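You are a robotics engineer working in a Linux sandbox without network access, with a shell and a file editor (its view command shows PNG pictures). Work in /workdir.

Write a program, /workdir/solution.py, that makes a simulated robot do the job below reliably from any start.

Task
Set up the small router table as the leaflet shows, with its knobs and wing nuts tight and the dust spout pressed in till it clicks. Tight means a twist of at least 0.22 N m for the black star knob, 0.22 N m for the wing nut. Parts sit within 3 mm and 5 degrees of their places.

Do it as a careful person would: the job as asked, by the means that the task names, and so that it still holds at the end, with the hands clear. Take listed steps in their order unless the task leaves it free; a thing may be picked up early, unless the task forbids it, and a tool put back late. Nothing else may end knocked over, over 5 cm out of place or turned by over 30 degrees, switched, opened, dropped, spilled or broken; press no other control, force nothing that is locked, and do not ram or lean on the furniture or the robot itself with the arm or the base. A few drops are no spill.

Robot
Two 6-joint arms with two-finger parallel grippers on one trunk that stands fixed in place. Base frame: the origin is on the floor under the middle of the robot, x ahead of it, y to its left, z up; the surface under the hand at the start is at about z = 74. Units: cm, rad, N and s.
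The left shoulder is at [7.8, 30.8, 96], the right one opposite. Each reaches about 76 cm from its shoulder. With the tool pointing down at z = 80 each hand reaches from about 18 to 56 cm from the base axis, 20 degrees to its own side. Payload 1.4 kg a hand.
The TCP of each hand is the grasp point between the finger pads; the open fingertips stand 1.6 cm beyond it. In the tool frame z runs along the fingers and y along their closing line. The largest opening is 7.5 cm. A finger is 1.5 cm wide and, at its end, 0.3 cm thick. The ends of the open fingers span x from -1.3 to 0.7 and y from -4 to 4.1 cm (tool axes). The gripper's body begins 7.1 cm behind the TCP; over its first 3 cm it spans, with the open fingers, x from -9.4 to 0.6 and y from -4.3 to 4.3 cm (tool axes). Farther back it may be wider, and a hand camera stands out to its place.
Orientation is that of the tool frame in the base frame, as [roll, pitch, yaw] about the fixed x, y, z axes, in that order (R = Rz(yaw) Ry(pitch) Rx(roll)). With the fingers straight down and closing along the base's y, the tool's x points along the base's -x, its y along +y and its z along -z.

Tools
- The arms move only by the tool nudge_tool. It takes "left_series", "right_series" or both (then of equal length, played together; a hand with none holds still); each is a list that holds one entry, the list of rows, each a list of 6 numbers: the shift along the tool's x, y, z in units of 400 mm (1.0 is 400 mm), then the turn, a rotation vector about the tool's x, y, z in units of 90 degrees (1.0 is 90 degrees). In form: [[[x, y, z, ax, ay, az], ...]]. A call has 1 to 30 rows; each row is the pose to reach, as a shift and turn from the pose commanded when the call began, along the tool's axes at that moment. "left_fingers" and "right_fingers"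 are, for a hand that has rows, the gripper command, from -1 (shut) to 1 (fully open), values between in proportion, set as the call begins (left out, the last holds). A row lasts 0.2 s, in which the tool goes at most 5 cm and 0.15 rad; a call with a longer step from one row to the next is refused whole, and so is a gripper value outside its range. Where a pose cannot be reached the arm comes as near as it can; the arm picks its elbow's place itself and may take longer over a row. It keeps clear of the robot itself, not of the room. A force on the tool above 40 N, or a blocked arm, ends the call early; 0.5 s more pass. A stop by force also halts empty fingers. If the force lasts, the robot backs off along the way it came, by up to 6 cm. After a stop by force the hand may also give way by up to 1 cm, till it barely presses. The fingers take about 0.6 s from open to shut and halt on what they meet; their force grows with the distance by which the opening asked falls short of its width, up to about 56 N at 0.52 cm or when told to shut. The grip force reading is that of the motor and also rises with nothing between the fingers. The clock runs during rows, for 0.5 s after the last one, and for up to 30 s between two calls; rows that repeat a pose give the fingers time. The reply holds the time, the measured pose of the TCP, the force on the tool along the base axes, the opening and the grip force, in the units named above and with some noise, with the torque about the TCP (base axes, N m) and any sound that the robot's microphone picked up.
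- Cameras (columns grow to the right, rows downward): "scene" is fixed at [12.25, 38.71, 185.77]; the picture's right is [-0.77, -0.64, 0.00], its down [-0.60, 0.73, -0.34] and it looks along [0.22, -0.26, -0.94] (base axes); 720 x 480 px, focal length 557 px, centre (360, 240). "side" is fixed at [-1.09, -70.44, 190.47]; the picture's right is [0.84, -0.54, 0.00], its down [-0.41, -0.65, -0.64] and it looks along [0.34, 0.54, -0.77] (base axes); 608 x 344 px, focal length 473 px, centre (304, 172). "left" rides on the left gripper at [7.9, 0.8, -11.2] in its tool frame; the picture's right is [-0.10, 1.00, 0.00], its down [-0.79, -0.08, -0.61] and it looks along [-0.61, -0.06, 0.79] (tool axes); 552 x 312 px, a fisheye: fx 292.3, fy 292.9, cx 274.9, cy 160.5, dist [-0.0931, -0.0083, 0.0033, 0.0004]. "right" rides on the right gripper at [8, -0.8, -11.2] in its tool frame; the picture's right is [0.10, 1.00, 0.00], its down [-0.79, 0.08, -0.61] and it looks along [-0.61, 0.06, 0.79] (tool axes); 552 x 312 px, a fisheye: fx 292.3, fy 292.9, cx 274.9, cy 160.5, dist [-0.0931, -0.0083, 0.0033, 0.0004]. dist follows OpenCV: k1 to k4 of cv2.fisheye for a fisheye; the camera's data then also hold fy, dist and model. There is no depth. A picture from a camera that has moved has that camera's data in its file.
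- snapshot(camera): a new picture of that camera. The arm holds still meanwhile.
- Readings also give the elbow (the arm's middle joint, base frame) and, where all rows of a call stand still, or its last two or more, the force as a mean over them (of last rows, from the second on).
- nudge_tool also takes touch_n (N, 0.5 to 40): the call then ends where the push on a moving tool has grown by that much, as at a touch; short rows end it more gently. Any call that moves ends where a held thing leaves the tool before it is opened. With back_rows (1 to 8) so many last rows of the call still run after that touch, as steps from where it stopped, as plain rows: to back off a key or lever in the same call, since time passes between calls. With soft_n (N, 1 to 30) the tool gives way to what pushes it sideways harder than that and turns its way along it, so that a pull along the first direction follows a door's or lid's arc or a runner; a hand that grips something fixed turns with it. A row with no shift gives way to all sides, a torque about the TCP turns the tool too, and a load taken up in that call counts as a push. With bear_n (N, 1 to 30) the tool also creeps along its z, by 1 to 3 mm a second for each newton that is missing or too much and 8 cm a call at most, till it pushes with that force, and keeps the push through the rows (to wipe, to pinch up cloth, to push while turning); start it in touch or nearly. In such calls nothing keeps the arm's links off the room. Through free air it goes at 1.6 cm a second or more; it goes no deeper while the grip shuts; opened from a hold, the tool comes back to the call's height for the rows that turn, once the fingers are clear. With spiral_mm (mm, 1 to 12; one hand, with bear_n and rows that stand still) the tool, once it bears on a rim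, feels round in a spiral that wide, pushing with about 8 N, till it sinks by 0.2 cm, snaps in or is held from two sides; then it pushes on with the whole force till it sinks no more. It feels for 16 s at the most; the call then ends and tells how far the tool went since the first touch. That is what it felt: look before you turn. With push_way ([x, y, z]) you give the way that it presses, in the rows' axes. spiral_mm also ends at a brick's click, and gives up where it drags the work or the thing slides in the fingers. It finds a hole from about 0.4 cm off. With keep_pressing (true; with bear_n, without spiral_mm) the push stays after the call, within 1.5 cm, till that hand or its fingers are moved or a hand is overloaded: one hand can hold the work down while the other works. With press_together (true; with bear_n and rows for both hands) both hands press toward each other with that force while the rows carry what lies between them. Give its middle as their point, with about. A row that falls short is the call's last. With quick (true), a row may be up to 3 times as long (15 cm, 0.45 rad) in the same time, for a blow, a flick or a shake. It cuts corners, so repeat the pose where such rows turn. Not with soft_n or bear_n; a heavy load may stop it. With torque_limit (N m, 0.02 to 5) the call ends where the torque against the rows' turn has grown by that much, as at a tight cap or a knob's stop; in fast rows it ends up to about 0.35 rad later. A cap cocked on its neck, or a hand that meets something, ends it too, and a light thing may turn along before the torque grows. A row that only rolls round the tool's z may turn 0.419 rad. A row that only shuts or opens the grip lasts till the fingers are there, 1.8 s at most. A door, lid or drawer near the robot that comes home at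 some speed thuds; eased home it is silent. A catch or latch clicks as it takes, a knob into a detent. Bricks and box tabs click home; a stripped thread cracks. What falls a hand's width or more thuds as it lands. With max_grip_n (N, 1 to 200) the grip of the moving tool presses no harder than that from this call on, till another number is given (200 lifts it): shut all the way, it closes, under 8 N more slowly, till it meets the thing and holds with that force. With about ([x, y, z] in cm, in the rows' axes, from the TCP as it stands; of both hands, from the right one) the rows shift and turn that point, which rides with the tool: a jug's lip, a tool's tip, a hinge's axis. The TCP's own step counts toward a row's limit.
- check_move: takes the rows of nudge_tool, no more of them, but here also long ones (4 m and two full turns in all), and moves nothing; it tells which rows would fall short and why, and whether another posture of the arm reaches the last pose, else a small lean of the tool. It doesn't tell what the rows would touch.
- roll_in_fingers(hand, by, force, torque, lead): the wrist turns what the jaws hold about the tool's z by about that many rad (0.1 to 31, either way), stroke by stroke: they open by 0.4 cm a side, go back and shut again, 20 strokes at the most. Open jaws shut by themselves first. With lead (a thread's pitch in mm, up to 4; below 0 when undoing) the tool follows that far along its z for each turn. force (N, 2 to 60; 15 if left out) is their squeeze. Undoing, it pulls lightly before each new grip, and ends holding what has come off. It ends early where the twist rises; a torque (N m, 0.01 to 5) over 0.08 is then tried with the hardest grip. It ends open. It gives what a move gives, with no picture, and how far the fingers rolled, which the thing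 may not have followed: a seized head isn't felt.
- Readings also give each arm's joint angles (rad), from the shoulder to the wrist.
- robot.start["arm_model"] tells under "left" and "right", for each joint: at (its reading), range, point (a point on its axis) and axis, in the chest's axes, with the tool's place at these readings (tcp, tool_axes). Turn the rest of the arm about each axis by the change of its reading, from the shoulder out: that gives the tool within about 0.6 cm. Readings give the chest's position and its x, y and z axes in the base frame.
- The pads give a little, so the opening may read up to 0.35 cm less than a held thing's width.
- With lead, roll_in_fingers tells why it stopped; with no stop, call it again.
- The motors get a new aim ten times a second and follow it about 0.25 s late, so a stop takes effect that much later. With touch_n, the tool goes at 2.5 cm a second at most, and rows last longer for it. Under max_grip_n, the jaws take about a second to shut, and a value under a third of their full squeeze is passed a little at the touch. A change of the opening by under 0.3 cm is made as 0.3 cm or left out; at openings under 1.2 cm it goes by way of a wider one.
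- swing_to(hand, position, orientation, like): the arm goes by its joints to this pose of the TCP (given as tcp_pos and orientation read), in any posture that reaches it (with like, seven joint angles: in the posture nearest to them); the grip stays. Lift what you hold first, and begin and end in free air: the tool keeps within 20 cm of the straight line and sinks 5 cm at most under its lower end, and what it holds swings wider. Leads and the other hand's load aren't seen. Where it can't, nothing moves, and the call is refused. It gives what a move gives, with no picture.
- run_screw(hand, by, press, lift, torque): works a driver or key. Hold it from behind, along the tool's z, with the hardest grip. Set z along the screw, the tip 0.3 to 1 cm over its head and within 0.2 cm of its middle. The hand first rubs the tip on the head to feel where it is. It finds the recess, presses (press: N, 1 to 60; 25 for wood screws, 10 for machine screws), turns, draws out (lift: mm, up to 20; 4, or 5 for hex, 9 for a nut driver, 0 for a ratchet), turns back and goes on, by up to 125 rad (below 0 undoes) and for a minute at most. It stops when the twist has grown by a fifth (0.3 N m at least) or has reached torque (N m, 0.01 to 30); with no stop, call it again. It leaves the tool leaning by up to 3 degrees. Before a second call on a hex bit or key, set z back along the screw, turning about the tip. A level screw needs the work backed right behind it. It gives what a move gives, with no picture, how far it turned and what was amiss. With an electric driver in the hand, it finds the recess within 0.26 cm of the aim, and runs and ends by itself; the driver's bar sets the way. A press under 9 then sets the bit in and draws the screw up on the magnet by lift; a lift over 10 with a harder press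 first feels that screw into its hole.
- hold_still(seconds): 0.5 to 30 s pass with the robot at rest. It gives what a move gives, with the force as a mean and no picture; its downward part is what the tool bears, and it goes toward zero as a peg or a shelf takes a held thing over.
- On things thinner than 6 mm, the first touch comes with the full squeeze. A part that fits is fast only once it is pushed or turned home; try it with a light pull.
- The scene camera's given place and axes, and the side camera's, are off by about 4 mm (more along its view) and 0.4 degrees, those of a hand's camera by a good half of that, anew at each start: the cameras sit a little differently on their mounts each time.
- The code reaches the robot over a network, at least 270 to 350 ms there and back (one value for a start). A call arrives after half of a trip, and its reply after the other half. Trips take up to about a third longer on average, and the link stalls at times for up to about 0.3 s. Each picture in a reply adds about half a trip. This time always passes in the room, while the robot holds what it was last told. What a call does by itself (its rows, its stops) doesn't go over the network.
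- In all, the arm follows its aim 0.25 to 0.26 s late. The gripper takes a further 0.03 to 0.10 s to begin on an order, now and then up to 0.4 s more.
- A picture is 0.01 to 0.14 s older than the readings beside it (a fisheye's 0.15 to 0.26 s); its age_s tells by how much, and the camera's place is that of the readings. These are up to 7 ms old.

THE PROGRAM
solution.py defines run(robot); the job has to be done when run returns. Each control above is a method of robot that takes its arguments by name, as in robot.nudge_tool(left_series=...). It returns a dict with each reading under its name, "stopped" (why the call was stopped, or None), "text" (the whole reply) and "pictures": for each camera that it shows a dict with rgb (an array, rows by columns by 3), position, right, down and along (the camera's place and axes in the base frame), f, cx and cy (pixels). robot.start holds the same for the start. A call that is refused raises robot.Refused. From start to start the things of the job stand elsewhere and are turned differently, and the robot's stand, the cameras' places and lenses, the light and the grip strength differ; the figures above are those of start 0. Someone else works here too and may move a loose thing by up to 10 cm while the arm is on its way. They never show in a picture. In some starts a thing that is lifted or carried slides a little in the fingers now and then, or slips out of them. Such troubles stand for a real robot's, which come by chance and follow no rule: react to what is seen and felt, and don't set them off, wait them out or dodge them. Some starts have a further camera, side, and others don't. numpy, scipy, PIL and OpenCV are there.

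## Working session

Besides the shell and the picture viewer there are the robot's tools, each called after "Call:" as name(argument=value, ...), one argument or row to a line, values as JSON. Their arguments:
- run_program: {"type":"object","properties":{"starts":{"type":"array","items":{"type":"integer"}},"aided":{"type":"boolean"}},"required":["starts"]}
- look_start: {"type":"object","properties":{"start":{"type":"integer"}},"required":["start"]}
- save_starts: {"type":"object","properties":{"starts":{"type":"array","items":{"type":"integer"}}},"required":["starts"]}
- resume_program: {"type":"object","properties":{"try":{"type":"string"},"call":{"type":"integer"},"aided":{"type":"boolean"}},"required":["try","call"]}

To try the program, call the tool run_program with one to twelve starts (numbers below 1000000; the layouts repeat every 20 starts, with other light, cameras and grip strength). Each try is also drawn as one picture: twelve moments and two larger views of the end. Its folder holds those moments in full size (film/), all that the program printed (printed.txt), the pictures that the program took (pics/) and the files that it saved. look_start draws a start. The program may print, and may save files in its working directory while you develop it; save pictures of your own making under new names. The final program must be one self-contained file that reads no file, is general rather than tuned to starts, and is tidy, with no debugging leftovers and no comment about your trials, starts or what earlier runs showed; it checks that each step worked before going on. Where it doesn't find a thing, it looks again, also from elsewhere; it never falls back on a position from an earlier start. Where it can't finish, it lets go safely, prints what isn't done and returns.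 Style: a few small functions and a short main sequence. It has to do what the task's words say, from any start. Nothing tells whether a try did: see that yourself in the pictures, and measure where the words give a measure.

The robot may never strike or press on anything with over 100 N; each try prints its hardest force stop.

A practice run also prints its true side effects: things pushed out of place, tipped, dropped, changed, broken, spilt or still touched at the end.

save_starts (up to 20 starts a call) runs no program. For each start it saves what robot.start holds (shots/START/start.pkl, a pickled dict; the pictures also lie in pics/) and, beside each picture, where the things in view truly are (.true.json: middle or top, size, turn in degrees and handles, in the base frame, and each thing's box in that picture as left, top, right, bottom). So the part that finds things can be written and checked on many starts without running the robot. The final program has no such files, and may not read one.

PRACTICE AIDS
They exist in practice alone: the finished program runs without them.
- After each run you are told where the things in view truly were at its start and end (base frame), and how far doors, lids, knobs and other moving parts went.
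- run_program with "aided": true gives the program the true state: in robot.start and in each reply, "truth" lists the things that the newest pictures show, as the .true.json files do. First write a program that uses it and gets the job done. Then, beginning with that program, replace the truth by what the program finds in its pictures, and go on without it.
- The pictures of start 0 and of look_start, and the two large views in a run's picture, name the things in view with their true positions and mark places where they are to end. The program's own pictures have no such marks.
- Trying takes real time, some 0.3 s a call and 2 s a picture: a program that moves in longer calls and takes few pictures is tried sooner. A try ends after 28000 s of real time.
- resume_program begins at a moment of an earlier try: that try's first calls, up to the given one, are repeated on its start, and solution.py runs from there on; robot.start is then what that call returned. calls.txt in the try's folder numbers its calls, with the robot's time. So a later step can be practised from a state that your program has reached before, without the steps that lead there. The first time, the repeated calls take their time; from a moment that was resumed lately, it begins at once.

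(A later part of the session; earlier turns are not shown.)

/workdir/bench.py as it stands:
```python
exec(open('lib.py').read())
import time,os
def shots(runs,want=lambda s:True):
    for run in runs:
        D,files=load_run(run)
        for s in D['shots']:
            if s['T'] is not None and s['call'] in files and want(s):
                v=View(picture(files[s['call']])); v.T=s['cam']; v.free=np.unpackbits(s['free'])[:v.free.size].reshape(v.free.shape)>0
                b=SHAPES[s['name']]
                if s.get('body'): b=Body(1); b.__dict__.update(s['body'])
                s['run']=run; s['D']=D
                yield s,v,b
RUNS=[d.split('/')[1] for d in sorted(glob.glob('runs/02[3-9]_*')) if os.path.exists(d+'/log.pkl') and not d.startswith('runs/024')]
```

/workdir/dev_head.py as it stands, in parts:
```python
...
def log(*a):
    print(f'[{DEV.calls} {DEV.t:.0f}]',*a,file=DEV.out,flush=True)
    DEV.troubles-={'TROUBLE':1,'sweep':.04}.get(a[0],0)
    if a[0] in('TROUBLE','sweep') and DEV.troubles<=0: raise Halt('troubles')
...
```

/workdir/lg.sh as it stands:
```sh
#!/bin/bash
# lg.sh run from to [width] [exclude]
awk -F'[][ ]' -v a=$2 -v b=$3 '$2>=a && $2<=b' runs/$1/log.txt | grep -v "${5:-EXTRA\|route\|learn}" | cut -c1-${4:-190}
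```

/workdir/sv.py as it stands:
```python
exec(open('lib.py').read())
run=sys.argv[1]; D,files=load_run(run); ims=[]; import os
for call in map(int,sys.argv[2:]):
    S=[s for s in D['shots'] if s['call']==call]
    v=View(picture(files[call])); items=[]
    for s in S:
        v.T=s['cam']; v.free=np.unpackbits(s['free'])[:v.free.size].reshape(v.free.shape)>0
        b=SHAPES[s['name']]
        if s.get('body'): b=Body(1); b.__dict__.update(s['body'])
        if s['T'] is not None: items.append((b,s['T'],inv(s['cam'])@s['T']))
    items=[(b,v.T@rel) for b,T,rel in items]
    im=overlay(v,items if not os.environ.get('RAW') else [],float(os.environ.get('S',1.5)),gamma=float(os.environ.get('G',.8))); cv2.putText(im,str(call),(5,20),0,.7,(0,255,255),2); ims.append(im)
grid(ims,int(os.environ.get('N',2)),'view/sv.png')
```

```bash
cd /workdir && grep -h "DONE nut" runs/031_*/log.txt runs/028_*/log.txt | cut -c1-90; sed -n 101,110p src/b_body.py; ./lg.sh 031_start25 816 900 200 "follow\|learn\|route\|EXTRA\|noted\|table" | cut -c1-175
```

```text
[699 1891] DONE nut TRUE [1.04 0.78 0.  ] tilt 0 yaw -175.9
[838 2272] DONE nut TRUE [1.72 0.16 0.  ] tilt 0 yaw -168.8
[663 1779] DONE nut TRUE [0.71 0.13 0.  ] tilt 0 yaw -173.4
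[744 2019] DONE nut TRUE [0.97 0.3  0.  ] tilt 0 yaw -176.4
[909 2474] DONE nut TRUE [1.53 0.34 0.  ] tilt 0 yaw -175.9
[589 1524] DONE nut TRUE [0.56 0.17 0.  ] tilt 0 yaw -174.9
[727 1907] DONE nut TRUE [0.46 0.44 0.  ] tilt 0 yaw 3.2
[626 1608] DONE nut TRUE [0.96 0.1  0.  ] tilt 0 yaw 7.2
[913 2444] DONE nut TRUE [0.49 0.62 0.  ] tilt 0 yaw 8.6
[752 1970] DONE nut TRUE [ 0.72 -0.16  0.  ] tilt 0 yaw -179.5
[897 2357] DONE nut TRUE [1.04 1.22 0.  ] tilt 0 yaw -176.3
[796 2104] DONE nut TRUE [ 0.46 -0.44  0.  ] tilt 0 yaw 4.5
[934 2486] DONE nut TRUE [ 0.56 -0.17  0.  ] tilt 0 yaw -168.6
[811 2125] DONE nut TRUE [ 0.71 -0.87  0.  ] tilt 0 yaw -175.8
[668 1867] DONE nut TRUE [0.8 0.  0. ] tilt 0 yaw -175.4
[844 2380] DONE nut TRUE [0.8 0.  0. ] tilt 0 yaw 4.3
[617 1768] DONE nut TRUE [ 1.04 -0.22  0.  ] tilt 0 yaw -171.4
[777 2226] DONE nut TRUE [ 0.72 -0.84  0.  ] tilt 0 yaw -175.1
[711 1860] DONE nut TRUE [ 1.17 -0.73  0.  ] tilt 0 yaw 5.6
[1094 3218] DONE nut TRUE [ 0.05 -0.56  0.  ] tilt 0 yaw -174.3
[727 2095] DONE nut TRUE [ 1.4  -0.35  0.  ] tilt 0 yaw -174.7
[850 2435] DONE nut TRUE [ 0.18 -0.34  0.  ] tilt 0 yaw 1.9
[576 1556] DONE nut TRUE [0.18 0.34 0.  ] tilt 0 yaw -173.6
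[766 2186] DONE nut TRUE [1.4  0.35 0.  ] tilt 0 yaw -178.1
def nut_shape():
    wing = np.array([[.6, .2], [1.25, .53], [1.8, 1.4], [1.8, 1.9], [1.33, 2.17], [.6, 1]])
    body = Body(.2).prism(ring(.62, n=12), 0, .95)
    return body.prism(wing, -.08, .08, turn(X, pi / 2)).prism(wing, -.08, .08, turn(Z, pi) @ turn(X, pi / 2))


def guard_shape():
    shield = np.vstack([[[3.5, .6], [-3.5, .6]], ring(1.3, -2.2, -.7, 16)[8:13], np.roll(ring(1.3, 2.2, -.7, 16), -1, 0)[11:]])
    body = Body(.3, .02).prism(oblong(-3.5, 3.5, .6, 2), 1.2, 3.6).prism(shield, 1.25, 1.5)
    return body.prism(ring(.24, -2.5, 1.3, 12), 0, 1.2).prism(ring(.24, 2.5, 1.3, 12), 0, 1.2)
[816 2224] screw -1.22 0.22 [ 0.08 -0.67 -0.79 -4.29  0.16 20.76] F [4.1, -0.3, -0.5] M [-0.14, 0.06, 0.14] w 3.48 lag [ -7. -27.   9. -20.  20.  36.]
[817 2226] screw -0.92 0.18 [ 0.37 -0.7  -0.92 -4.94 -3.93 31.8 ] F [3.9, -0.3, 0.1] M [0.26, 0.07, 0.28] w 3.48 lag [ -7. -24.   5. -13.  22.  46.]
[818 2228] screw -0.62 0.14 [-0.08 -0.54 -0.21 -5.17 -1.28 44.53] F [-3.0, 0.6, 0.8] M [0.1, -0.04, 0.35] w 3.48 lag [ -8.  26. -28.  28.  24.  58.]
[819 2230] STOP {'stopped': 'stopped in row 4 (left hand): the held thing left the tool; the commanded pose is now the measured one', 'stopped in row 4 (left hand)': 'the held
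[820 2231] TROUBLE the left arm was stopped
[823 2235] pull 0.27075635668292364 F [-1.7, 0.4, -9.2] M [0.05, 0.02, -0.03] w 0.24 lag [  2. -36. -33.   3. -24.  -6.]
[836 2267] part nut share 0.32 moved [ -5.21  -3.27   0.17   2.8   -2.9  -11.06] truth [-17.65   9.71   2.58] tilt 4.2/0 yaw 41.1/-41.0
[838 2270] part nut share 0.29 moved [-0.88  0.97 -0.09  0.01 -0.09 -1.13] truth [-18.54  10.69   2.49] tilt 0.1/0 yaw 40.0/-41.0
[838 2270] TROUBLE the nut is not where it was
[849 2299] part nut share 0.24 moved [-0.15  0.41 -0.11  0.01 -0.04 -0.2 ] truth [-17.8   10.13   2.47] tilt 0.0/0 yaw 40.9/-41.0
[849 2299] TROUBLE the nut is not where it was
[858 2325] part nut share 0.44 moved [ 9.08  1.81  3.41  0.18 -1.65 -1.8 ] truth [-8.88 11.5   5.99] tilt 1.7/0 yaw 39.3/-41.0
[860 2327] part nut share 0.52 moved [  1.85 -12.54   6.31   1.3   -0.12  -1.3 ] truth [-7.06 -1.29 12.29] tilt 1.3/0 yaw 38.0/-41.0
[862 2332] grip nut 0.0 F [1.1, -0.3, 2.0] M [0.0, 0.06, -0.02] w 0.0 lag [ -4.  14.  18. -21. -16. -12.]
[864 2336] TROUBLE the fingers missed the nut
[875 2364] part nut share 0.49 moved [18.14  4.36  1.7  -4.44  4.53  9.49] truth [11.87  4.   13.93] tilt 6.4/0 yaw 47.5/-41.0
[877 2367] part nut share 0.52 moved [-0.19 -6.37  1.12 -2.53 -0.44  0.36] truth [11.59 -1.9  15.03] tilt 2.6/0 yaw 47.9/-41.0
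[879 2371] grip nut 0.0 F [0.0, 0.4, 1.0] M [-0.02, 0.05, -0.04] w 0.0 lag [ -7.  19.  11. -17. -15. -14.]
[881 2375] TROUBLE the fingers missed the nut
[890 2400] part nut share 0.47 moved [ 0.37  0.57 -0.06 -0.1   0.06  0.32] truth [11.97 -1.31 14.98] tilt 0.1/0 yaw 48.2/-41.0
[892 2402] part nut share 0.4 moved [ 0.02 -0.17  0.07 -0.05  0.04  0.94] truth [12.   -1.47 15.05] tilt 0.1/0 yaw 49.2/-41.0
[894 2407] grip nut 0.0 F [-0.3, -1.0, 1.2] M [0.04, 0.02, -0.02] w 0.0 lag [  8.  24.  17. -21.   3. -13.]
[896 2410] TROUBLE the fingers missed the nut
[896 2410] HALT troubles
[896 2410] END real 2809 cpu 164
```

```bash
cd /workdir && ./lg.sh 031_start39 808 843 200 "follow\|learn\|route\|EXTRA\|table" | grep "nut\|TROUBLE" | cut -c1-165 | head -22; echo; ./lg.sh 031_start32 660 692 200 "follow\|learn\|route\|EXTRA\|table" | grep "nut\|TROUBLE" | cut -c1-165 | head -20
```

```text
[811 2125] DONE nut TRUE [ 0.71 -0.87  0.  ] tilt 0 yaw -175.8
[811 2125] examine nut [66.74 -9.2  74.61]
[815 2143]    noted nut [66.77 -9.15 74.59] 0.62 [0.84 0.63] [ 5.67  3.67 -1.07] tilt 89.8/90 yaw -169.3/-168.0
[815 2143] plan nut [66.77 -9.15] 450 cost 9.3 right first 2.0 to [39.   -1.42] 1.7 lean 36.0 36.0
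[817 2151] part nut share 0.5 moved [ 0.9   0.64  0.2  -0.02 -0.14 -0.2 ] truth [ 6.61  4.32 -0.88] tilt 89.8/90 yaw -169.5/-168.0
[819 2154] part nut share 0.58 moved [ 2.8  -1.69 -0.55  0.5  -2.22 -0.54] truth [ 9.52  2.65 -1.4 ] tilt 89.9/90 yaw -170.1/-168.0
[821 2158] grip nut 0.94 F [-4.7, -1.9, 0.5] M [0.03, -0.03, 0.01] w 0.94 lag [ -4.  37. -14.  21.  16.  13.]
[823 2163] TROUBLE the fingers missed the nut
[830 2179]    noted nut [67.07 -9.03 74.62] 0.64 [0.66 0.96] [ 6.7   3.88 -0.85] tilt 90.1/90 yaw -170.6/-171.0
[831 2179] examine nut [67.07 -9.03 74.62]
[834 2196]    noted nut [67.03 -9.03 74.59] 0.68 [0.87 0.69] [ 6.23  3.81 -1.11] tilt 90.0/90 yaw -172.2/-171.0
[834 2196] plan nut [67.03 -9.03] 450 cost 10.8 right first 3.5 to [ 39.   -11.42] 1.7 lean 36.0 36.0
[836 2204] part nut share 0.46 moved [ 0.21  0.22  0.21  0.02  0.04 -0.81] truth [ 6.6   4.04 -0.89] tilt 90.0/90 yaw -173.0/-171.0
[838 2206] part nut share 0.51 moved [ 1.85 -1.84  0.29  0.04 -0.08 -0.04] truth [ 8.46  2.21 -0.58] tilt 90.0/90 yaw -173.0/-171.0
[840 2211] grip nut 0.99 F [-5.6, -2.8, 2.9] M [0.03, 0.04, -0.08] w 0.99 lag [ -7.  27.   1.   5. -15. -13.]
[842 2216] TROUBLE the fingers missed the nut

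[660 1756] examine nut [ 63.04 -12.94  74.63]
[662 1762]    noted nut [ 64.51 -12.34  74.63] 0.66 [0.79 0.75] [ 4.18  2.78 -0.74] tilt 90.0/90 yaw 167.3/169.0
[662 1762] plan nut [ 64.51 -12.34] 450 cost 9.3 right first 2.0 to [39.   -1.42] 1.7 lean 36.0 36.0
[665 1773] part nut share 0.6 moved [ 0.19 -0.1   0.19  0.01 -0.08 -1.16] truth [ 4.59  2.62 -0.54] tilt 90.0/90 yaw 166.1/169.0
[667 1776] part nut share 0.66 moved [ 0.79 -0.08  0.39 -0.05 -0.26  0.14] truth [ 5.3   2.5  -0.22] tilt 90.0/90 yaw 166.3/169.0
[669 1785] grip nut 1.11 F [-2.5, 0.1, 2.0] M [-0.03, -0.01, -0.07] w 1.11 lag [ -6.  24.  -6.  13. -21. -15.]
[671 1789] TROUBLE the fingers missed the nut
[678 1805]    noted nut [ 64.53 -12.2   74.62] 0.57 [0.68 0.76] [ 2.31  3.13 -0.82] tilt 90.0/90 yaw 169.6/169.0
[679 1805] examine nut [ 64.53 -12.2   74.62]
[682 1821]    noted nut [ 64.66 -12.18  74.62] 0.67 [0.81 0.75] [ 3.61  3.39 -0.81] tilt 90.0/90 yaw 167.8/169.0
[682 1821] plan nut [ 64.66 -12.18] 450 cost 10.9 right first 3.7 to [38.77 -0.23] 1.7 lean 36.0 36.0
[685 1832] part nut share 0.58 moved [ 0.57 -0.41  0.16 -0.02 -0.02  0.65] truth [ 4.06  3.01 -0.65] tilt 90.0/90 yaw 168.5/169.0
[687 1834] part nut share 0.58 moved [-0.7   0.23 -0.34 -0.04 -0.1   0.73] truth [ 3.2   3.25 -1.02] tilt 90.0/90 yaw 169.2/169.0
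[689 1839] grip nut 0.94 F [-4.4, -2.2, 1.2] M [-0.01, -0.08, -0.03] w 0.94 lag [ -5.  29.  -4.  16. -24. -13.]
[691 1843] TROUBLE the fingers missed the nut
```

```bash
cd /workdir && for a in "24 519 527" "28 566 574" "28 603 610" "22 293 301"; do set -- $a; echo "== $a"; ./lg.sh 031_start$1 $2 $3 200 "learn\|EXTRA\|table\|noted" | cut -c1-150 | tail -9; done
```

```text
== 24 519 527
[520 1408]    follow right 27 miss [-0.36  0.05 -0.49 -1.65 -3.12  3.35]
[521 1408] part nut share 0.81 moved [ 2.2   2.19  0.19  0.02 -0.02 -0.93] truth [-5.83 -1.63 -0.7 ] tilt 90.0/90 yaw 5.0/2.0
[522 1410]    follow right 3 miss [-1.22  0.13 -1.03  0.63 -0.95  0.97]
[523 1410] part nut share 0.73 moved [-0.09  1.36  0.08  0.03 -0.03 -1.12] truth [-6.12 -0.3  -0.66] tilt 90.0/90 yaw 3.8/2.0
[524 1413]    follow right 5 miss [-1.54 -2.59  4.07  1.4  11.96  4.39]
[525 1414]    follow right 2 miss [-1.55 -2.69  3.17  1.41 11.96  4.39]
[526 1416]    follow right 2 miss [-1.64 -2.59  3.07  2.4  12.13  4.37]
[527 1417]    follow right 2 miss [-1.64 -2.59  3.07  2.4  12.13  4.37]
[527 1417] TROUBLE the right hand does not get where it should
== 28 566 574
[567 1544]    follow right 15 miss [-0.8  -0.31 -1.15 -1.31  2.49 -1.73]
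[568 1544] part nut share 0.5 moved [ 1.16  1.3   0.08 -0.05  0.03 -1.18] truth [-8.3  -7.   -0.84] tilt 90.0/90 yaw 133.3/137.0
[569 1546]    follow right 3 miss [ 0.46 -0.88 -0.31  1.1   3.27 -2.67]
[570 1546] part nut share 0.46 moved [-1.41 -2.11 -0.3  -0.03 -0.07  1.16] truth [-9.86 -8.94 -1.13] tilt 90.0/90 yaw 134.4/137.0
[571 1549]    follow right 5 miss [-4.45 -2.06  1.64 -3.07 12.72 -5.54]
[572 1550]    follow right 2 miss [ -4.09  -3.93   1.37 -12.97  17.13  -7.16]
[573 1552]    follow right 2 miss [-3.59 -1.95  1.05 -8.64 16.05 -4.63]
[574 1553]    follow right 2 miss [ -3.4   -2.43   0.89 -10.85  15.57  -5.6 ]
[574 1553] TROUBLE the right hand does not get where it should
== 28 603 610
[603 1630]    follow right 20 miss [-0.47  0.94 -2.24  4.43  0.08 -3.03]
[604 1630] part nut share 0.64 moved [-1.71 -1.87  0.04 -0.02  0.01  0.27] truth [ -9.26 -10.02  -0.71] tilt 90.1/90 yaw -157.4/-161.0
[605 1632]    follow right 3 miss [-0.68  0.42 -0.94  4.74 -3.25  1.16]
[606 1632] part nut share 0.7 moved [-0.39 -2.16  0.06 -0.69  0.64 -3.11] truth [ -9.11 -11.96  -0.75] tilt 90.4/90 yaw -160.5/-161.0
[607 1635]    follow right 5 miss [-0.09  2.98  3.76 -0.95 -0.55  2.85]
[608 1636]    follow right 2 miss [-0.85  3.83  2.09  1.07  3.98  2.64]
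[609 1638]    follow right 2 miss [-0.64  3.18  3.34 -2.34  3.91  1.93]
[610 1639]    follow right 2 miss [-1.21  3.6   2.34  1.25  2.69  3.62]
[610 1639] TROUBLE the right hand does not get where it should
== 22 293 301
[294 1157] part knob share 0.53 moved [-0.06 -1.16  0.98  1.84  6.65 -0.21] truth [3.32 5.79 1.27] tilt 7.0/0 yaw 2.7/-117.0
[295 1162]    follow left 14 miss [ -8.89  10.65 -18.13  50.54  40.01   1.86]
[296 1164]    follow left 4 miss [-1.8   2.17 -3.73  7.43  8.38  1.81]
[297 1164] part knob share 0.41 moved [ 6.19 -4.68  1.77 -0.14  0.05 -1.28] truth [9.51 1.17 2.94] tilt 7.0/0 yaw 1.4/-117.0
[298 1167]    follow left 8 miss [-15.66  19.56 -25.17  86.84  74.15   3.98]
[299 1170]    follow left 5 miss [-11.7   14.75 -19.51  69.52  53.3   -0.02]
[300 1172]    follow left 4 miss [ -8.84  10.64 -13.79  49.8   43.98   2.57]
[301 1174]    follow left 3 miss [-19.14  23.46 -31.82 110.06  90.14  -1.61]
[301 1174] TROUBLE the left hand does not get where it should
```

```bash
cd /workdir && ./lg.sh 031_start22 110 300 400 "learn\|follow\|route\|noted\|NONE\|table\|examine" | cut -c1-170 | grep -v "peck\|held\|press \|check" | awk '{print}' | head -64; grep "STOP" runs/031_start22/log.txt | sed -n 2p | cut -c1-500
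```

```text
[118 334] drag washer left [-0.  -2.6  0. ] hold 0.2 cost 7.8 3.4 [] lean 10.0
[120 368] part washer share 0.0 moved [ 0.12  0.06 -0.   -0.    0.   -0.  ] truth [23.53 61.34 -0.01] tilt 0.1/0 yaw 10.0/-50.0
[120 368] TROUBLE the washer is not where it was
[131 406] drag washer right [-2.3  -5.54  0.  ] hold 0.7 cost 4.5 3.7 [] lean 48.0
[136 457] part washer share 0.74 moved [-2.65  1.41  0.06  0.13 -0.11 -0.04] truth [1.78 6.53 0.12] tilt 0.3/0 yaw -0.1/-50.0
[138 463] pressed [ -4.4   -3.29  -5.84 -12.84  17.18  -5.36] F [-4.0, -2.2, 5.5] M [0.02, 0.0, -0.03] w 0.0 lag [ -0.  56. -15.  28.   5. -21.]
[139 467] drawn [-6.53 -2.24 -6.99] F [3.6, 3.4, 1.0] M [0.05, 0.01, -0.04] w 0.0 lag [-19.  -7.  34.  75.  34. -18.]
[143 477] dragged [-2.3  -5.54  0.  ] [0.24 0.15 0.  ]
[143 477] drag washer left [0.  2.6 0. ] hold 0.7 cost 8.8 12.5 [] lean 3.0
[143 477] drag washer right [-2.3  -5.54  0.  ] hold 0.7 cost 4.9 5.8 [] lean 48.0
[145 514] part washer share 0.79 moved [-0.44 -1.24 -0.63  0.32 -0.1  -0.04] truth [ 3.71  6.76 -0.55] tilt 0.5/0 yaw 0.2/-50.0
[147 519] pressed [ -3.86  -4.27  -6.69 -17.79  19.7   -3.82] F [0.1, -2.9, 8.4] M [-0.03, 0.04, 0.03] w 0.0 lag [ 8. 53. 31. 13. 23. 13.]
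[148 523] drawn [-5.21 -0.71 -6.32] F [3.9, 4.6, 2.2] M [0.06, 0.03, -0.01] w 0.0 lag [-21.  -9.  36.  78.  33. -19.]
[151 532] dragged [-2.3  -5.54  0.  ] None
[151 532] TROUBLE the washer is lost from sight
[160 570] drag washer left [0. 8. 0.] hold None cost 5.4 4.6 [] lean 3.0
[160 570] drag washer right [-3.06 -7.39  0.  ] hold 0.7 cost 5.0 5.6 [] lean 48.0
[163 597] part washer share 0.71 moved [ 1.94  0.83  0.23 -0.03  0.02  0.07] truth [6.29 6.58 0.14] tilt 0.1/0 yaw 10.3/-50.0
[165 603] pressed [  9.22  -3.69  11.81 -15.74 -46.42   1.62] F [-3.2, 1.0, 3.0] M [-0.05, 0.0, -0.05] w 1.02 lag [  9.  68.  11.  10. -15. -12.]
[166 608] drawn [-4.3  -5.57  5.17] F [3.1, -3.5, 0.5] M [0.03, 0.06, 0.01] w 1.02 lag [ 40. -13.  16. -19. -13.  13.]
[169 616] dragged [0. 8. 0.] [-0.4   7.83  0.  ]
[169 616] drag washer left [-0.  -2.6  0. ] hold 0.2 cost 6.9 3.5 [] lean 3.0
[171 650] part washer share 0.75 moved [-2.3   2.65  0.41  0.07 -0.09 -0.06] truth [3.99 7.57 0.56] tilt 0.3/0 yaw -0.3/-58.0
[173 655] pressed [ 0.57  1.03  2.43  3.34 -7.16 -4.27] F [-0.3, -0.3, 2.7] M [0.03, 0.07, -0.05] w 0.0 lag [  9.  65.  25. -15.   1. -20.]
[174 657] drawn [-9.18  1.72  3.58] F [-5.6, 3.7, 2.1] M [0.07, 0.13, -0.05] w 0.0 lag [-37.  67. -31. -31.  15. -14.]
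[177 666] dragged [-0.  -2.6  0. ] [ 0.18 -0.1   0.01]
[177 666] drag washer left [0.51 2.55 0.  ] hold 0.7 cost 8.1 3.8 [] lean 3.0
[180 706] part washer share 0.63 moved [-1.99  0.15  0.27 -0.08 -0.03 -0.02] truth [3.79 6.72 0.91] tilt 0.1/0 yaw -0.4/-58.0
[182 711] pressed [-2.04  0.88 -0.52  3.72  9.08  1.76] F [0.9, -1.2, 9.8] M [-0.05, 0.01, 0.03] w 0.0 lag [  1.  54.  29. -38.  33.  17.]
[183 713] drawn [-3.17  6.54  0.81] F [3.6, -3.0, 1.4] M [-0.04, 0.09, 0.03] w 0.0 lag [ 35.  -9.  25. -27. -17.  12.]
[186 722] dragged [0.51 2.55 0.  ] [ 0.31  2.56 -0.06]
[186 722] drag washer left [0.51 2.55 0.  ] hold 0.7 cost 8.1 4.4 [] lean 3.0
[188 755] part washer share 0.76 moved [-0.49  0.15  0.19 -0.07 -0.01  0.08] truth [4.4  5.51 0.45] tilt 0.3/0 yaw 10.0/-59.0
[190 760] pressed [-0.73  0.77 -0.04  3.26  2.14  1.89] F [0.4, 0.2, 6.9] M [-0.04, 0.05, -0.02] w 0.0 lag [ -8.  56.  27. -30.   1.   2.]
[191 763] drawn [-3.07 -1.1   1.23] F [4.0, -4.0, 0.1] M [0.03, 0.04, 0.04] w 0.0 lag [ 52. -12.  28. -27. -14.  13.]
[194 771] dragged [0.51 2.55 0.  ] [ 0.29  1.26 -0.03]
[194 771] drag washer left [0.51 2.55 0.  ] hold 0.2 cost 6.6 4.3 [] lean 3.0
[196 805] part washer share 0.78 moved [-2.87 -1.01  0.54 -0.09  0.   -0.02] truth [4.38 6.08 0.69] tilt 0.3/0 yaw 10.0/-60.0
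[198 810] pressed [-0.11  0.68 -0.34  0.07  0.47  2.22] F [1.8, 0.0, 8.8] M [0.07, 0.02, 0.09] w 0.0 lag [ -9.  56.  25. -26.  33.  16.]
[199 812] drawn [-1.29  0.84  0.85] F [3.4, -3.4, 0.5] M [-0.03, 0.04, 0.07] w 0.0 lag [ 46. -13.  29. -22. -14.  15.]
[202 821] dragged [0.51 2.55 0.  ] [ 0.37  1.58 -0.06]
[202 821] drag washer left [0.51 2.55 0.  ] hold 0.2 cost 6.6 4.9 [] lean 3.0
[204 856] part washer share 0.8 moved [-2.07  0.98  0.4  -0.16  0.02  0.07] truth [3.99 5.92 0.43] tilt 0.1/0 yaw 10.2/-61.0
[206 861] pressed [ 0.51 -0.26  2.   -2.57 -1.61  1.09] F [0.2, 0.7, 2.7] M [0.06, 0.03, -0.04] w 0.0 lag [ -9.  58.  30. -32.  13. -12.]
[207 863] drawn [-1.44 -4.21  3.02] F [2.2, -4.1, 0.2] M [-0.02, 0.09, 0.07] w 0.0 lag [ 57.  -5.  22. -20. -16.  10.]
[210 872] dragged [0.51 2.55 0.  ] [ 0.23  0.1  -0.03]
[210 872] drag washer left [0.  2.6 0. ] hold None cost 5.1 6.7 [] lean 3.0
[212 907] part washer share 0.82 moved [-2.38 -0.88  0.37 -0.11  0.01 -0.02] truth [3.94 6.09 0.43] tilt 0.3/0 yaw 10.1/-61.0
[214 912] pressed [-2.07  1.67  4.74  1.3   2.18  3.01] F [-3.7, 0.5, 2.1] M [0.04, 0.07, 0.01] w 1.02 lag [-10.  53.   7. -29. -12.   2.]
[215 915] drawn [-4.17 -1.54  2.24] F [3.0, -3.8, -0.7] M [-0.01, 0.08, 0.05] w 1.02 lag [ 30. -21.   7. -19.  -9.  12.]
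[218 924] dragged [0.  2.6 0. ] [ 0.18  2.93 -0.05]
[218 924] drag washer left [0.  2.6 0. ] hold 0.2 cost 6.6 7.3 [] lean 3.0
[220 958] part washer share 0.82 moved [-1.41  0.65  0.31 -0.13  0.01 -0.18] truth [4.35 6.06 0.21] tilt 0.2/0 yaw 9.9/-71.0
[222 963] pressed [  2.95  -1.32   7.34 -10.12 -14.5   -0.27] F [0.8, 0.8, 4.2] M [0.08, 0.12, -0.05] w 0.0 lag [-10.  74.  31. -34.  10. -15.]
[223 966] drawn [-1.23  1.05  4.79] F [2.8, -2.9, 0.3] M [-0.03, 0.06, 0.06] w 0.0 lag [46.  4. 17. -9. -9. 14.]
[226 975] dragged [0.  2.6 0. ] [0.05 0.02 0.01]
[226 975] drag washer left [-0.  -2.6  0. ] hold 0.2 cost 6.6 9.2 [] lean 3.0
[228 1009] part washer share 0.78 moved [-0.69 -0.02  0.29 -0.1   0.03  0.04] truth [4.12 6.27 0.54] tilt 0.4/0 yaw 9.8/-71.0
[230 1014] pressed [ 0.49  0.43  6.98 -4.09 -3.82  1.97] F [-0.1, 0.0, 4.1] M [0.05, 0.14, 0.0] w 0.0 lag [ -1.  74.  32. -47.  13. -14.]
[231 1017] EXTRA {'stopped': 'stopped in row 8 (left hand): the arm was blocked; the commanded pose is now the measured one', 'stopped in row 8 (left hand)': 'the arm was
[231 1017] STOP {'stopped': 'stopped in row 8 (left hand): the arm was blocked; the commanded pose is now the measured one', 'the left forearm leant on something, up to 2
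[232 1018] TROUBLE the left arm was stopped
[242 1049] plan washer [50.17 21.83] 16 cost 6.7 left first 2.4 to goal 2.7 lean 5.0 5.0
[244 1056] part washer share 0.7 moved [-1.44  1.8   0.47  0.12  0.    0.06] truth [4.28 7.09 0.55] tilt 0.2/0 yaw -0.2/-71.0
[231 1017] STOP {'stopped': 'stopped in row 8 (left hand): the arm was blocked; the commanded pose is now the measured one', 'the left forearm leant on something, up to 20 N': '', 'stopped in row 8 (left hand)': 'the arm was blocked; the commanded pose is now the measured one'} F [0.9, -0.1, -0.4] M [0.0, 0.01, 0.01] w 0.0 lag [-33.  74. -23. -53.   8. -21.]
```

```bash
cd /workdir && ./lg.sh 031_start34 364 377 400 "learn\|route\|NONE\|table" | cut -c1-170; grep -n "def spout_shape\|spout=" -A3 src/b_body.py | head; S=1.15 N=2 python3 sv.py 031_start34 367 370
```

```text
[364 983]    follow right 35 miss [-0.09  0.54  1.14  2.54  5.01  2.96]
[366 991]    follow left 28 miss [ 1.62  2.06  1.68  6.2  -3.39  1.05]
[367 991]    noted spout [72.92 57.75 75.97] 0.55 [0.74 0.62] [ 6.19 -8.47  0.74] tilt 93.8/94 yaw 168.6/-11.0
[367 991] drag spout left [-7.85  1.56  0.  ] hold 0.2 cost 5.6 1.5 [] lean 62.0
[368 1008]    follow left 20 miss [-0.5   0.08  0.05 -2.79  2.9   2.01]
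[369 1008] part spout share 0.51 moved [-0.02 -1.56  1.5  -0.03 -0.1  -1.57] truth [  6.03 -10.74   2.29] tilt 93.6/94 yaw 167.1/-11.0
[370 1012]    follow left 15 miss [-1.32  1.04 -1.06  0.1   2.77  5.52]
[371 1014]    follow left 4 miss [-0.67  1.93 -0.83  0.05  6.52  1.17]
[371 1014] pressed [-0.67  1.93 -0.83  0.05  6.52  1.17] F [-1.2, -0.3, 5.3] M [-0.05, 0.01, 0.05] w 0.0 lag [-11.  69.  21.  56.  13.  10.]
[373 1022]    follow left 30 miss [-21.15  -2.59 -32.29 -43.28  96.2   19.88]
[373 1022] drawn [-22.37  -2.93 -33.31] F [5.8, 1.4, 0.6] M [0.0, 0.06, 0.04] w 0.0 lag [ 16. -19.  32.  41.   0.  12.]
[374 1025]    follow left 9 miss [-1.53 -2.63 -3.05 -7.74  9.03 -1.71]
[374 1025] examine spout [65.04 59.19 76.08]
[375 1032]    follow left 22 miss [-1.92  1.54 -0.96 -4.7   6.68  1.52]
[376 1032] dragged [-7.85  1.56  0.  ] None
[376 1032] TROUBLE the spout is lost from sight
118:def spout_shape():
119-    body = Body(.3).prism(ring(1.45), 0, 1.2).prism(ring(2), 1.2, 1.6).prism(ring(1.7), 1.6, 5.2)
120-    return body.mark(ring(1.5), 5.2).mark(ring(1.25), 0, turn(X, pi))
121-
--
139:    spout=spout_shape())Traceback (most recent call last):
  File "/workdir/sv.py", line 5, in <module>
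    v=View(picture(files[call])); items=[]
                   ~~~~~^^^^^^
KeyError: 370
```

```bash
cd /workdir && S=1.15 N=2 python3 sv.py 031_start34 367 369
```

```text
(no output)
```

View /workdir/view/sv.png

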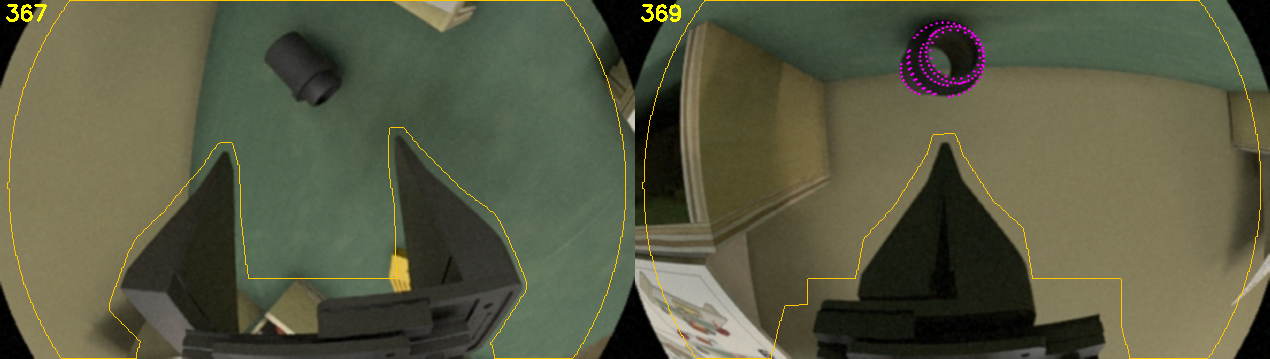

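```bash
cd /workdir && ./lg.sh 031_start39 50 104 400 "learn\|route\|NONE\|table\|follow\|EXTRA" | grep "fence\|TROUBLE" | cut -c1-165; echo;  ./lg.sh 031_start35 606 616 400 "learn\|route\|NONE\|table\|follow\|EXTRA" | grep "nut" | cut -c1-165 | tail -4; ./lg.sh 031_start38 540 551 400 "learn\|route\|NONE\|table\|follow\|EXTRA" | grep "nut" | cut -c1-165| tail -4;  ./lg.sh 031_start38 60 63 400 "learn\|NONE\|table\|EXTRA" | cut -c1-230 | tail -4
```

```text
[53 160] examine fence [49.85 48.99 76.4 ]
[55 166]    noted fence [50.04 47.86 76.42] 0.52 [0.74 0.57] [ 4.38 -7.37  0.22] tilt 0.2/0 yaw 0.3/-180.0
[55 166] plan fence [50.04 47.86] 25 cost 3.1 left first 0.0 to [50.32 30.3 ] 0.0 lean 5.0 5.0
[58 184] part fence share 0.44 moved [-1.58 -1.25 -0.07  0.21  0.08  0.16] truth [ 2.83 -8.71  0.15] tilt 0.0/0 yaw 0.5/-180.0
[60 187] part fence share 0.45 moved [-0.07 -0.42 -0.07  0.18 -0.    0.04] truth [ 2.76 -9.2   0.06] tilt 0.2/0 yaw 0.5/-180.0
[62 191] grip fence 5.98 F [3.8, 0.1, 4.1] M [-0.23, 0.84, 0.01] w 5.98 lag [  7.  29.  12. -20. -15.  11.]
[64 193] held fence share 0.22 moved [-0.57 -0.03 -0.1  -0.05 -0.25  0.02] truth [  4.13 -10.82   0.58] tilt 0.4/1 yaw 0.6/-179.0 w 5.98
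[64 193] TROUBLE the fence is not in the hand as it should be
[71 209] held fence share 0.34 moved [-6.4  -0.15 -4.24 -0.06 12.29 -0.01] truth [1.25 4.83 3.62] tilt 13.8/1 yaw -92.7/87.0 w 5.98
[81 230] plan fence [49.6  30.31] 25 cost 3.3 left first 0.6 to goal 1.2 lean 10.0 10.0
[81 230] plan fence [49.6  30.31] 25 cost 3.3 left first 0.6 to goal 1.2 lean 10.0 10.0
[84 248] part fence share 0.47 moved [ 9.58 -1.29  0.94  0.15 -1.82 -0.16] truth [6.79 3.73 0.93] tilt 1.8/0 yaw -92.9/87.0
[86 251] part fence share 0.4 moved [-0.05 -0.01 -1.39  0.21  0.64 -0.04] truth [ 7.02  3.64 -0.46] tilt 0.7/0 yaw -92.9/87.0
[88 255] grip fence 0.0 F [-0.2, 1.5, 1.0] M [0.04, -0.01, -0.03] w 0.0 lag [ -8.  23.  16. -15.  13.  -4.]
[90 259] TROUBLE the fingers missed the fence
[96 271] plan fence [50.5  30.16] 25 cost 3.3 left first 0.3 to goal 1.6 lean 26.0 26.0
[96 271] plan fence [50.5  30.16] 25 cost 3.3 left first 0.3 to goal 1.6 lean 26.0 26.0
[98 286] part fence share 0.38 moved [-2.72 -1.66 -0.72 -0.43  8.12 -1.7 ] truth [ 4.7   2.1  -1.43] tilt 8.2/0 yaw -94.6/87.0
[100 289] part fence share 0.29 moved [ 0.13  0.57  0.11 -0.   -0.1   1.08] truth [ 4.78  2.74 -1.32] tilt 8.1/0 yaw -93.5/87.0
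[100 289] TROUBLE the fence is not where it was

[609 1569] plan nut [30.06 -8.84] 420 cost 1.5 left first 0.0 to goal 0.0 lean 10.0 10.0
[614 1594] part nut share 0.42 moved [-1.59  1.21  0.01 -0.03 -0.01 -0.29] truth [-2.    0.81 -0.13] tilt 0.3/0 yaw 146.9/153.0
[616 1597] part nut share 0.27 moved [-0.19  0.14 -0.05  0.    0.04  0.35] truth [-2.18  0.95 -0.17] tilt 0.0/0 yaw 147.2/153.0
[616 1597] TROUBLE the nut is not where it was
[544 1454] plan nut [29.11 -9.94] 450 cost 1.5 left first 0.0 to goal 0.0 lean 11.0 10.0
[549 1477] part nut share 0.42 moved [ 4.69  3.02 -0.37 -0.96 -1.3  -2.84] truth [ 9.53 -2.16 -0.25] tilt 1.7/0 yaw 15.4/-162.0
[551 1480] part nut share 0.29 moved [ 0.94  0.49 -0.06 -0.07  0.01 -0.05] truth [10.47 -1.67 -0.3 ] tilt 0.1/0 yaw 15.3/-162.0
[551 1480] TROUBLE the nut is not where it was
[62 170]    noted washer [23.78 20.37 74.42] 0.86 [0.88 0.97] [ 6.84 -3.29  0.18] tilt 0.0/0 yaw 10.0/99.0
[62 170] plan washer [23.78 20.37] 16 cost 4.2 left first 0.8 to goal 1.9 lean 5.0 5.0
[62 170] route left [23.08 21.57 79.68] len 70.0 gap [2.79 0.84] 1.0
[63 179] STOP {'left hand out of reach, approached as far as the arm can': "row 24 (row 24: the arm would meet the robot's body; short by 0.4 cm and 0.0 rad)"} F [-0.6, -1.1, 1.7] M [0.0, 0.08, 0.07] w 4.17 lag [ 20.  25.  40. -64
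```

```bash
cd /workdir && cat > t50.py <<'EOF'
import re,sys,glob,numpy as np,collections
A=collections.defaultdict(list)
for f in sorted(glob.glob('runs/031_*/log.txt')+glob.glob('runs/028_*/log.txt')):
    for l in open(f):
        m=re.match(r'\[(\d+) \d+\] (part|held|check) (\w+) (?:share )?(\S+)',l)
        if m: A[m[2],m[3]].append(float(m[4]))
for k in sorted(A): print(*k,len(A[k]),np.sort(A[k])[:6],np.percentile(A[k],[10,50]).round(2))
EOF
python3 t50.py; ./lg.sh 031_start39 0 56 400 "learn\|route\|NONE\|table\|follow\|EXTRA" | grep "fence" | cut -c1-165; python3 t28.py 031_start39 55 fence
```

```text
check block 10 [0.93 0.94 0.95 0.97 0.97 0.97] [0.94 0.97]
check featherboard 16 [0.75 0.77 0.78 0.8  0.81 0.82] [0.78 0.87]
check fence 23 [0.81 0.81 0.84 0.86 0.86 0.88] [0.84 0.92]
check guard 11 [0.73 0.78 0.79 0.79 0.8  0.82] [0.78 0.82]
check riser 17 [0.72 0.77 0.77 0.78 0.78 0.81] [0.77 0.86]
check washer 43 [0.68 0.68 0.74 0.75 0.81 0.82] [0.81 0.88]
held block 53 [0.52 0.52 0.58 0.65 0.66 0.71] [0.71 0.83]
held featherboard 70 [0.67 0.68 0.69 0.7  0.71 0.71] [0.73 0.79]
held fence 82 [0.22 0.34 0.64 0.69 0.7  0.72] [0.75 0.87]
held guard 49 [0.55 0.56 0.6  0.6  0.6  0.61] [0.61 0.7 ]
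held knob 160 [0.29 0.31 0.33 0.34 0.35 0.36] [0.43 0.54]
held nut 269 [0.26 0.27 0.27 0.29 0.31 0.31] [0.34 0.45]
held riser 61 [0.75 0.77 0.78 0.8  0.8  0.8 ] [0.81 0.92]
held spout 108 [0.31 0.35 0.37 0.38 0.4  0.4 ] [0.45 0.56]
held washer 175 [0.37 0.44 0.47 0.48 0.48 0.49] [0.57 0.71]
part block 42 [0.5  0.58 0.6  0.7  0.72 0.74] [0.72 0.84]
part featherboard 58 [0.07 0.23 0.73 0.74 0.74 0.74] [0.75 0.85]
part fence 67 [0.24 0.29 0.38 0.4  0.44 0.45] [0.52 0.89]
part guard 38 [0.6  0.67 0.67 0.68 0.69 0.7 ] [0.69 0.8 ]
part knob 126 [0.07 0.17 0.2  0.37 0.4  0.4 ] [0.42 0.52]
part nut 261 [0.24 0.27 0.28 0.29 0.29 0.29] [0.37 0.55]
part riser 44 [0.88 0.88 0.89 0.89 0.9  0.9 ] [0.9  0.93]
part spout 102 [0.31 0.39 0.4  0.42 0.43 0.43] [0.47 0.63]
part washer 162 [0.   0.   0.   0.   0.2  0.63] [0.74 0.86]
[6 16]    noted fence [65.58 56.38 76.41] 0.75 [0.81 0.89] [3.76 3.83 0.14] tilt 0.0/0 yaw 176.9/177.0
[33 99] plan fence [65.58 56.38] 25 cost 8.2 left first 2.8 to [50.5 49. ] 1.8 lean 41.0 41.0
[33 99] examine fence [65.58 56.38 76.41]
[38 122]    noted fence [65.73 56.58 76.68] 0.73 [0.76 0.94] [5.27 5.82 2.75] tilt 0.6/0 yaw 176.9/177.0
[38 122] plan fence [65.73 56.58] 25 cost 8.2 left first 2.8 to [50.5 49. ] 1.8 lean 42.0 41.0
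[40 134] part fence share 0.81 moved [-1.75  1.87  0.76  0.16  0.22 -0.12] truth [3.62 7.62 3.51] tilt 0.7/0 yaw 176.8/177.0
[42 136] part fence share 0.85 moved [ 2.27 -1.93  0.07  0.6  -0.16 -0.3 ] truth [4.99 5.24 1.84] tilt 0.6/0 yaw 176.5/177.0
[44 141] grip fence 1.4 F [-7.4, -4.3, 2.4] M [0.13, -0.09, -0.16] w 1.4 lag [ -7.  32. -21.  22. -12. -12.]
[46 143] held fence share 0.84 moved [-0.24 -0.34 -0.37  0.01 -0.14  0.04] truth [3.56 5.65 2.18] tilt 2.3/3 yaw 176.3/176.0 w 1.4
[49 152] held fence share 0.92 moved [-0.04 -0.02 -0.02  0.01 -0.   -0.03] truth [3.6 4.5 0.8] tilt 1.9/2 yaw -179.6/-180.0 w 1.4
[53 160] examine fence [49.85 48.99 76.4 ]
[55 166]    noted fence [50.04 47.86 76.42] 0.52 [0.74 0.57] [ 4.38 -7.37  0.22] tilt 0.2/0 yaw 0.3/-180.0
[55 166] plan fence [50.04 47.86] 25 cost 3.1 left first 0.0 to [50.32 30.3 ] 0.0 lean 5.0 5.0
truth [49.6, 48.6, 76.4] -180.0 0
colour [[ 0.29  0.3   0.33]
 [-0.16 -0.1   0.01]
 [ 0.16  0.52  0.7 ]] [ 0.29 -0.1   0.55  0.13  0.2   0.65]
fence [50.04 47.56 76.29] 0.51 [0.69 0.62] tilt 3.0 yaw 0.0
```

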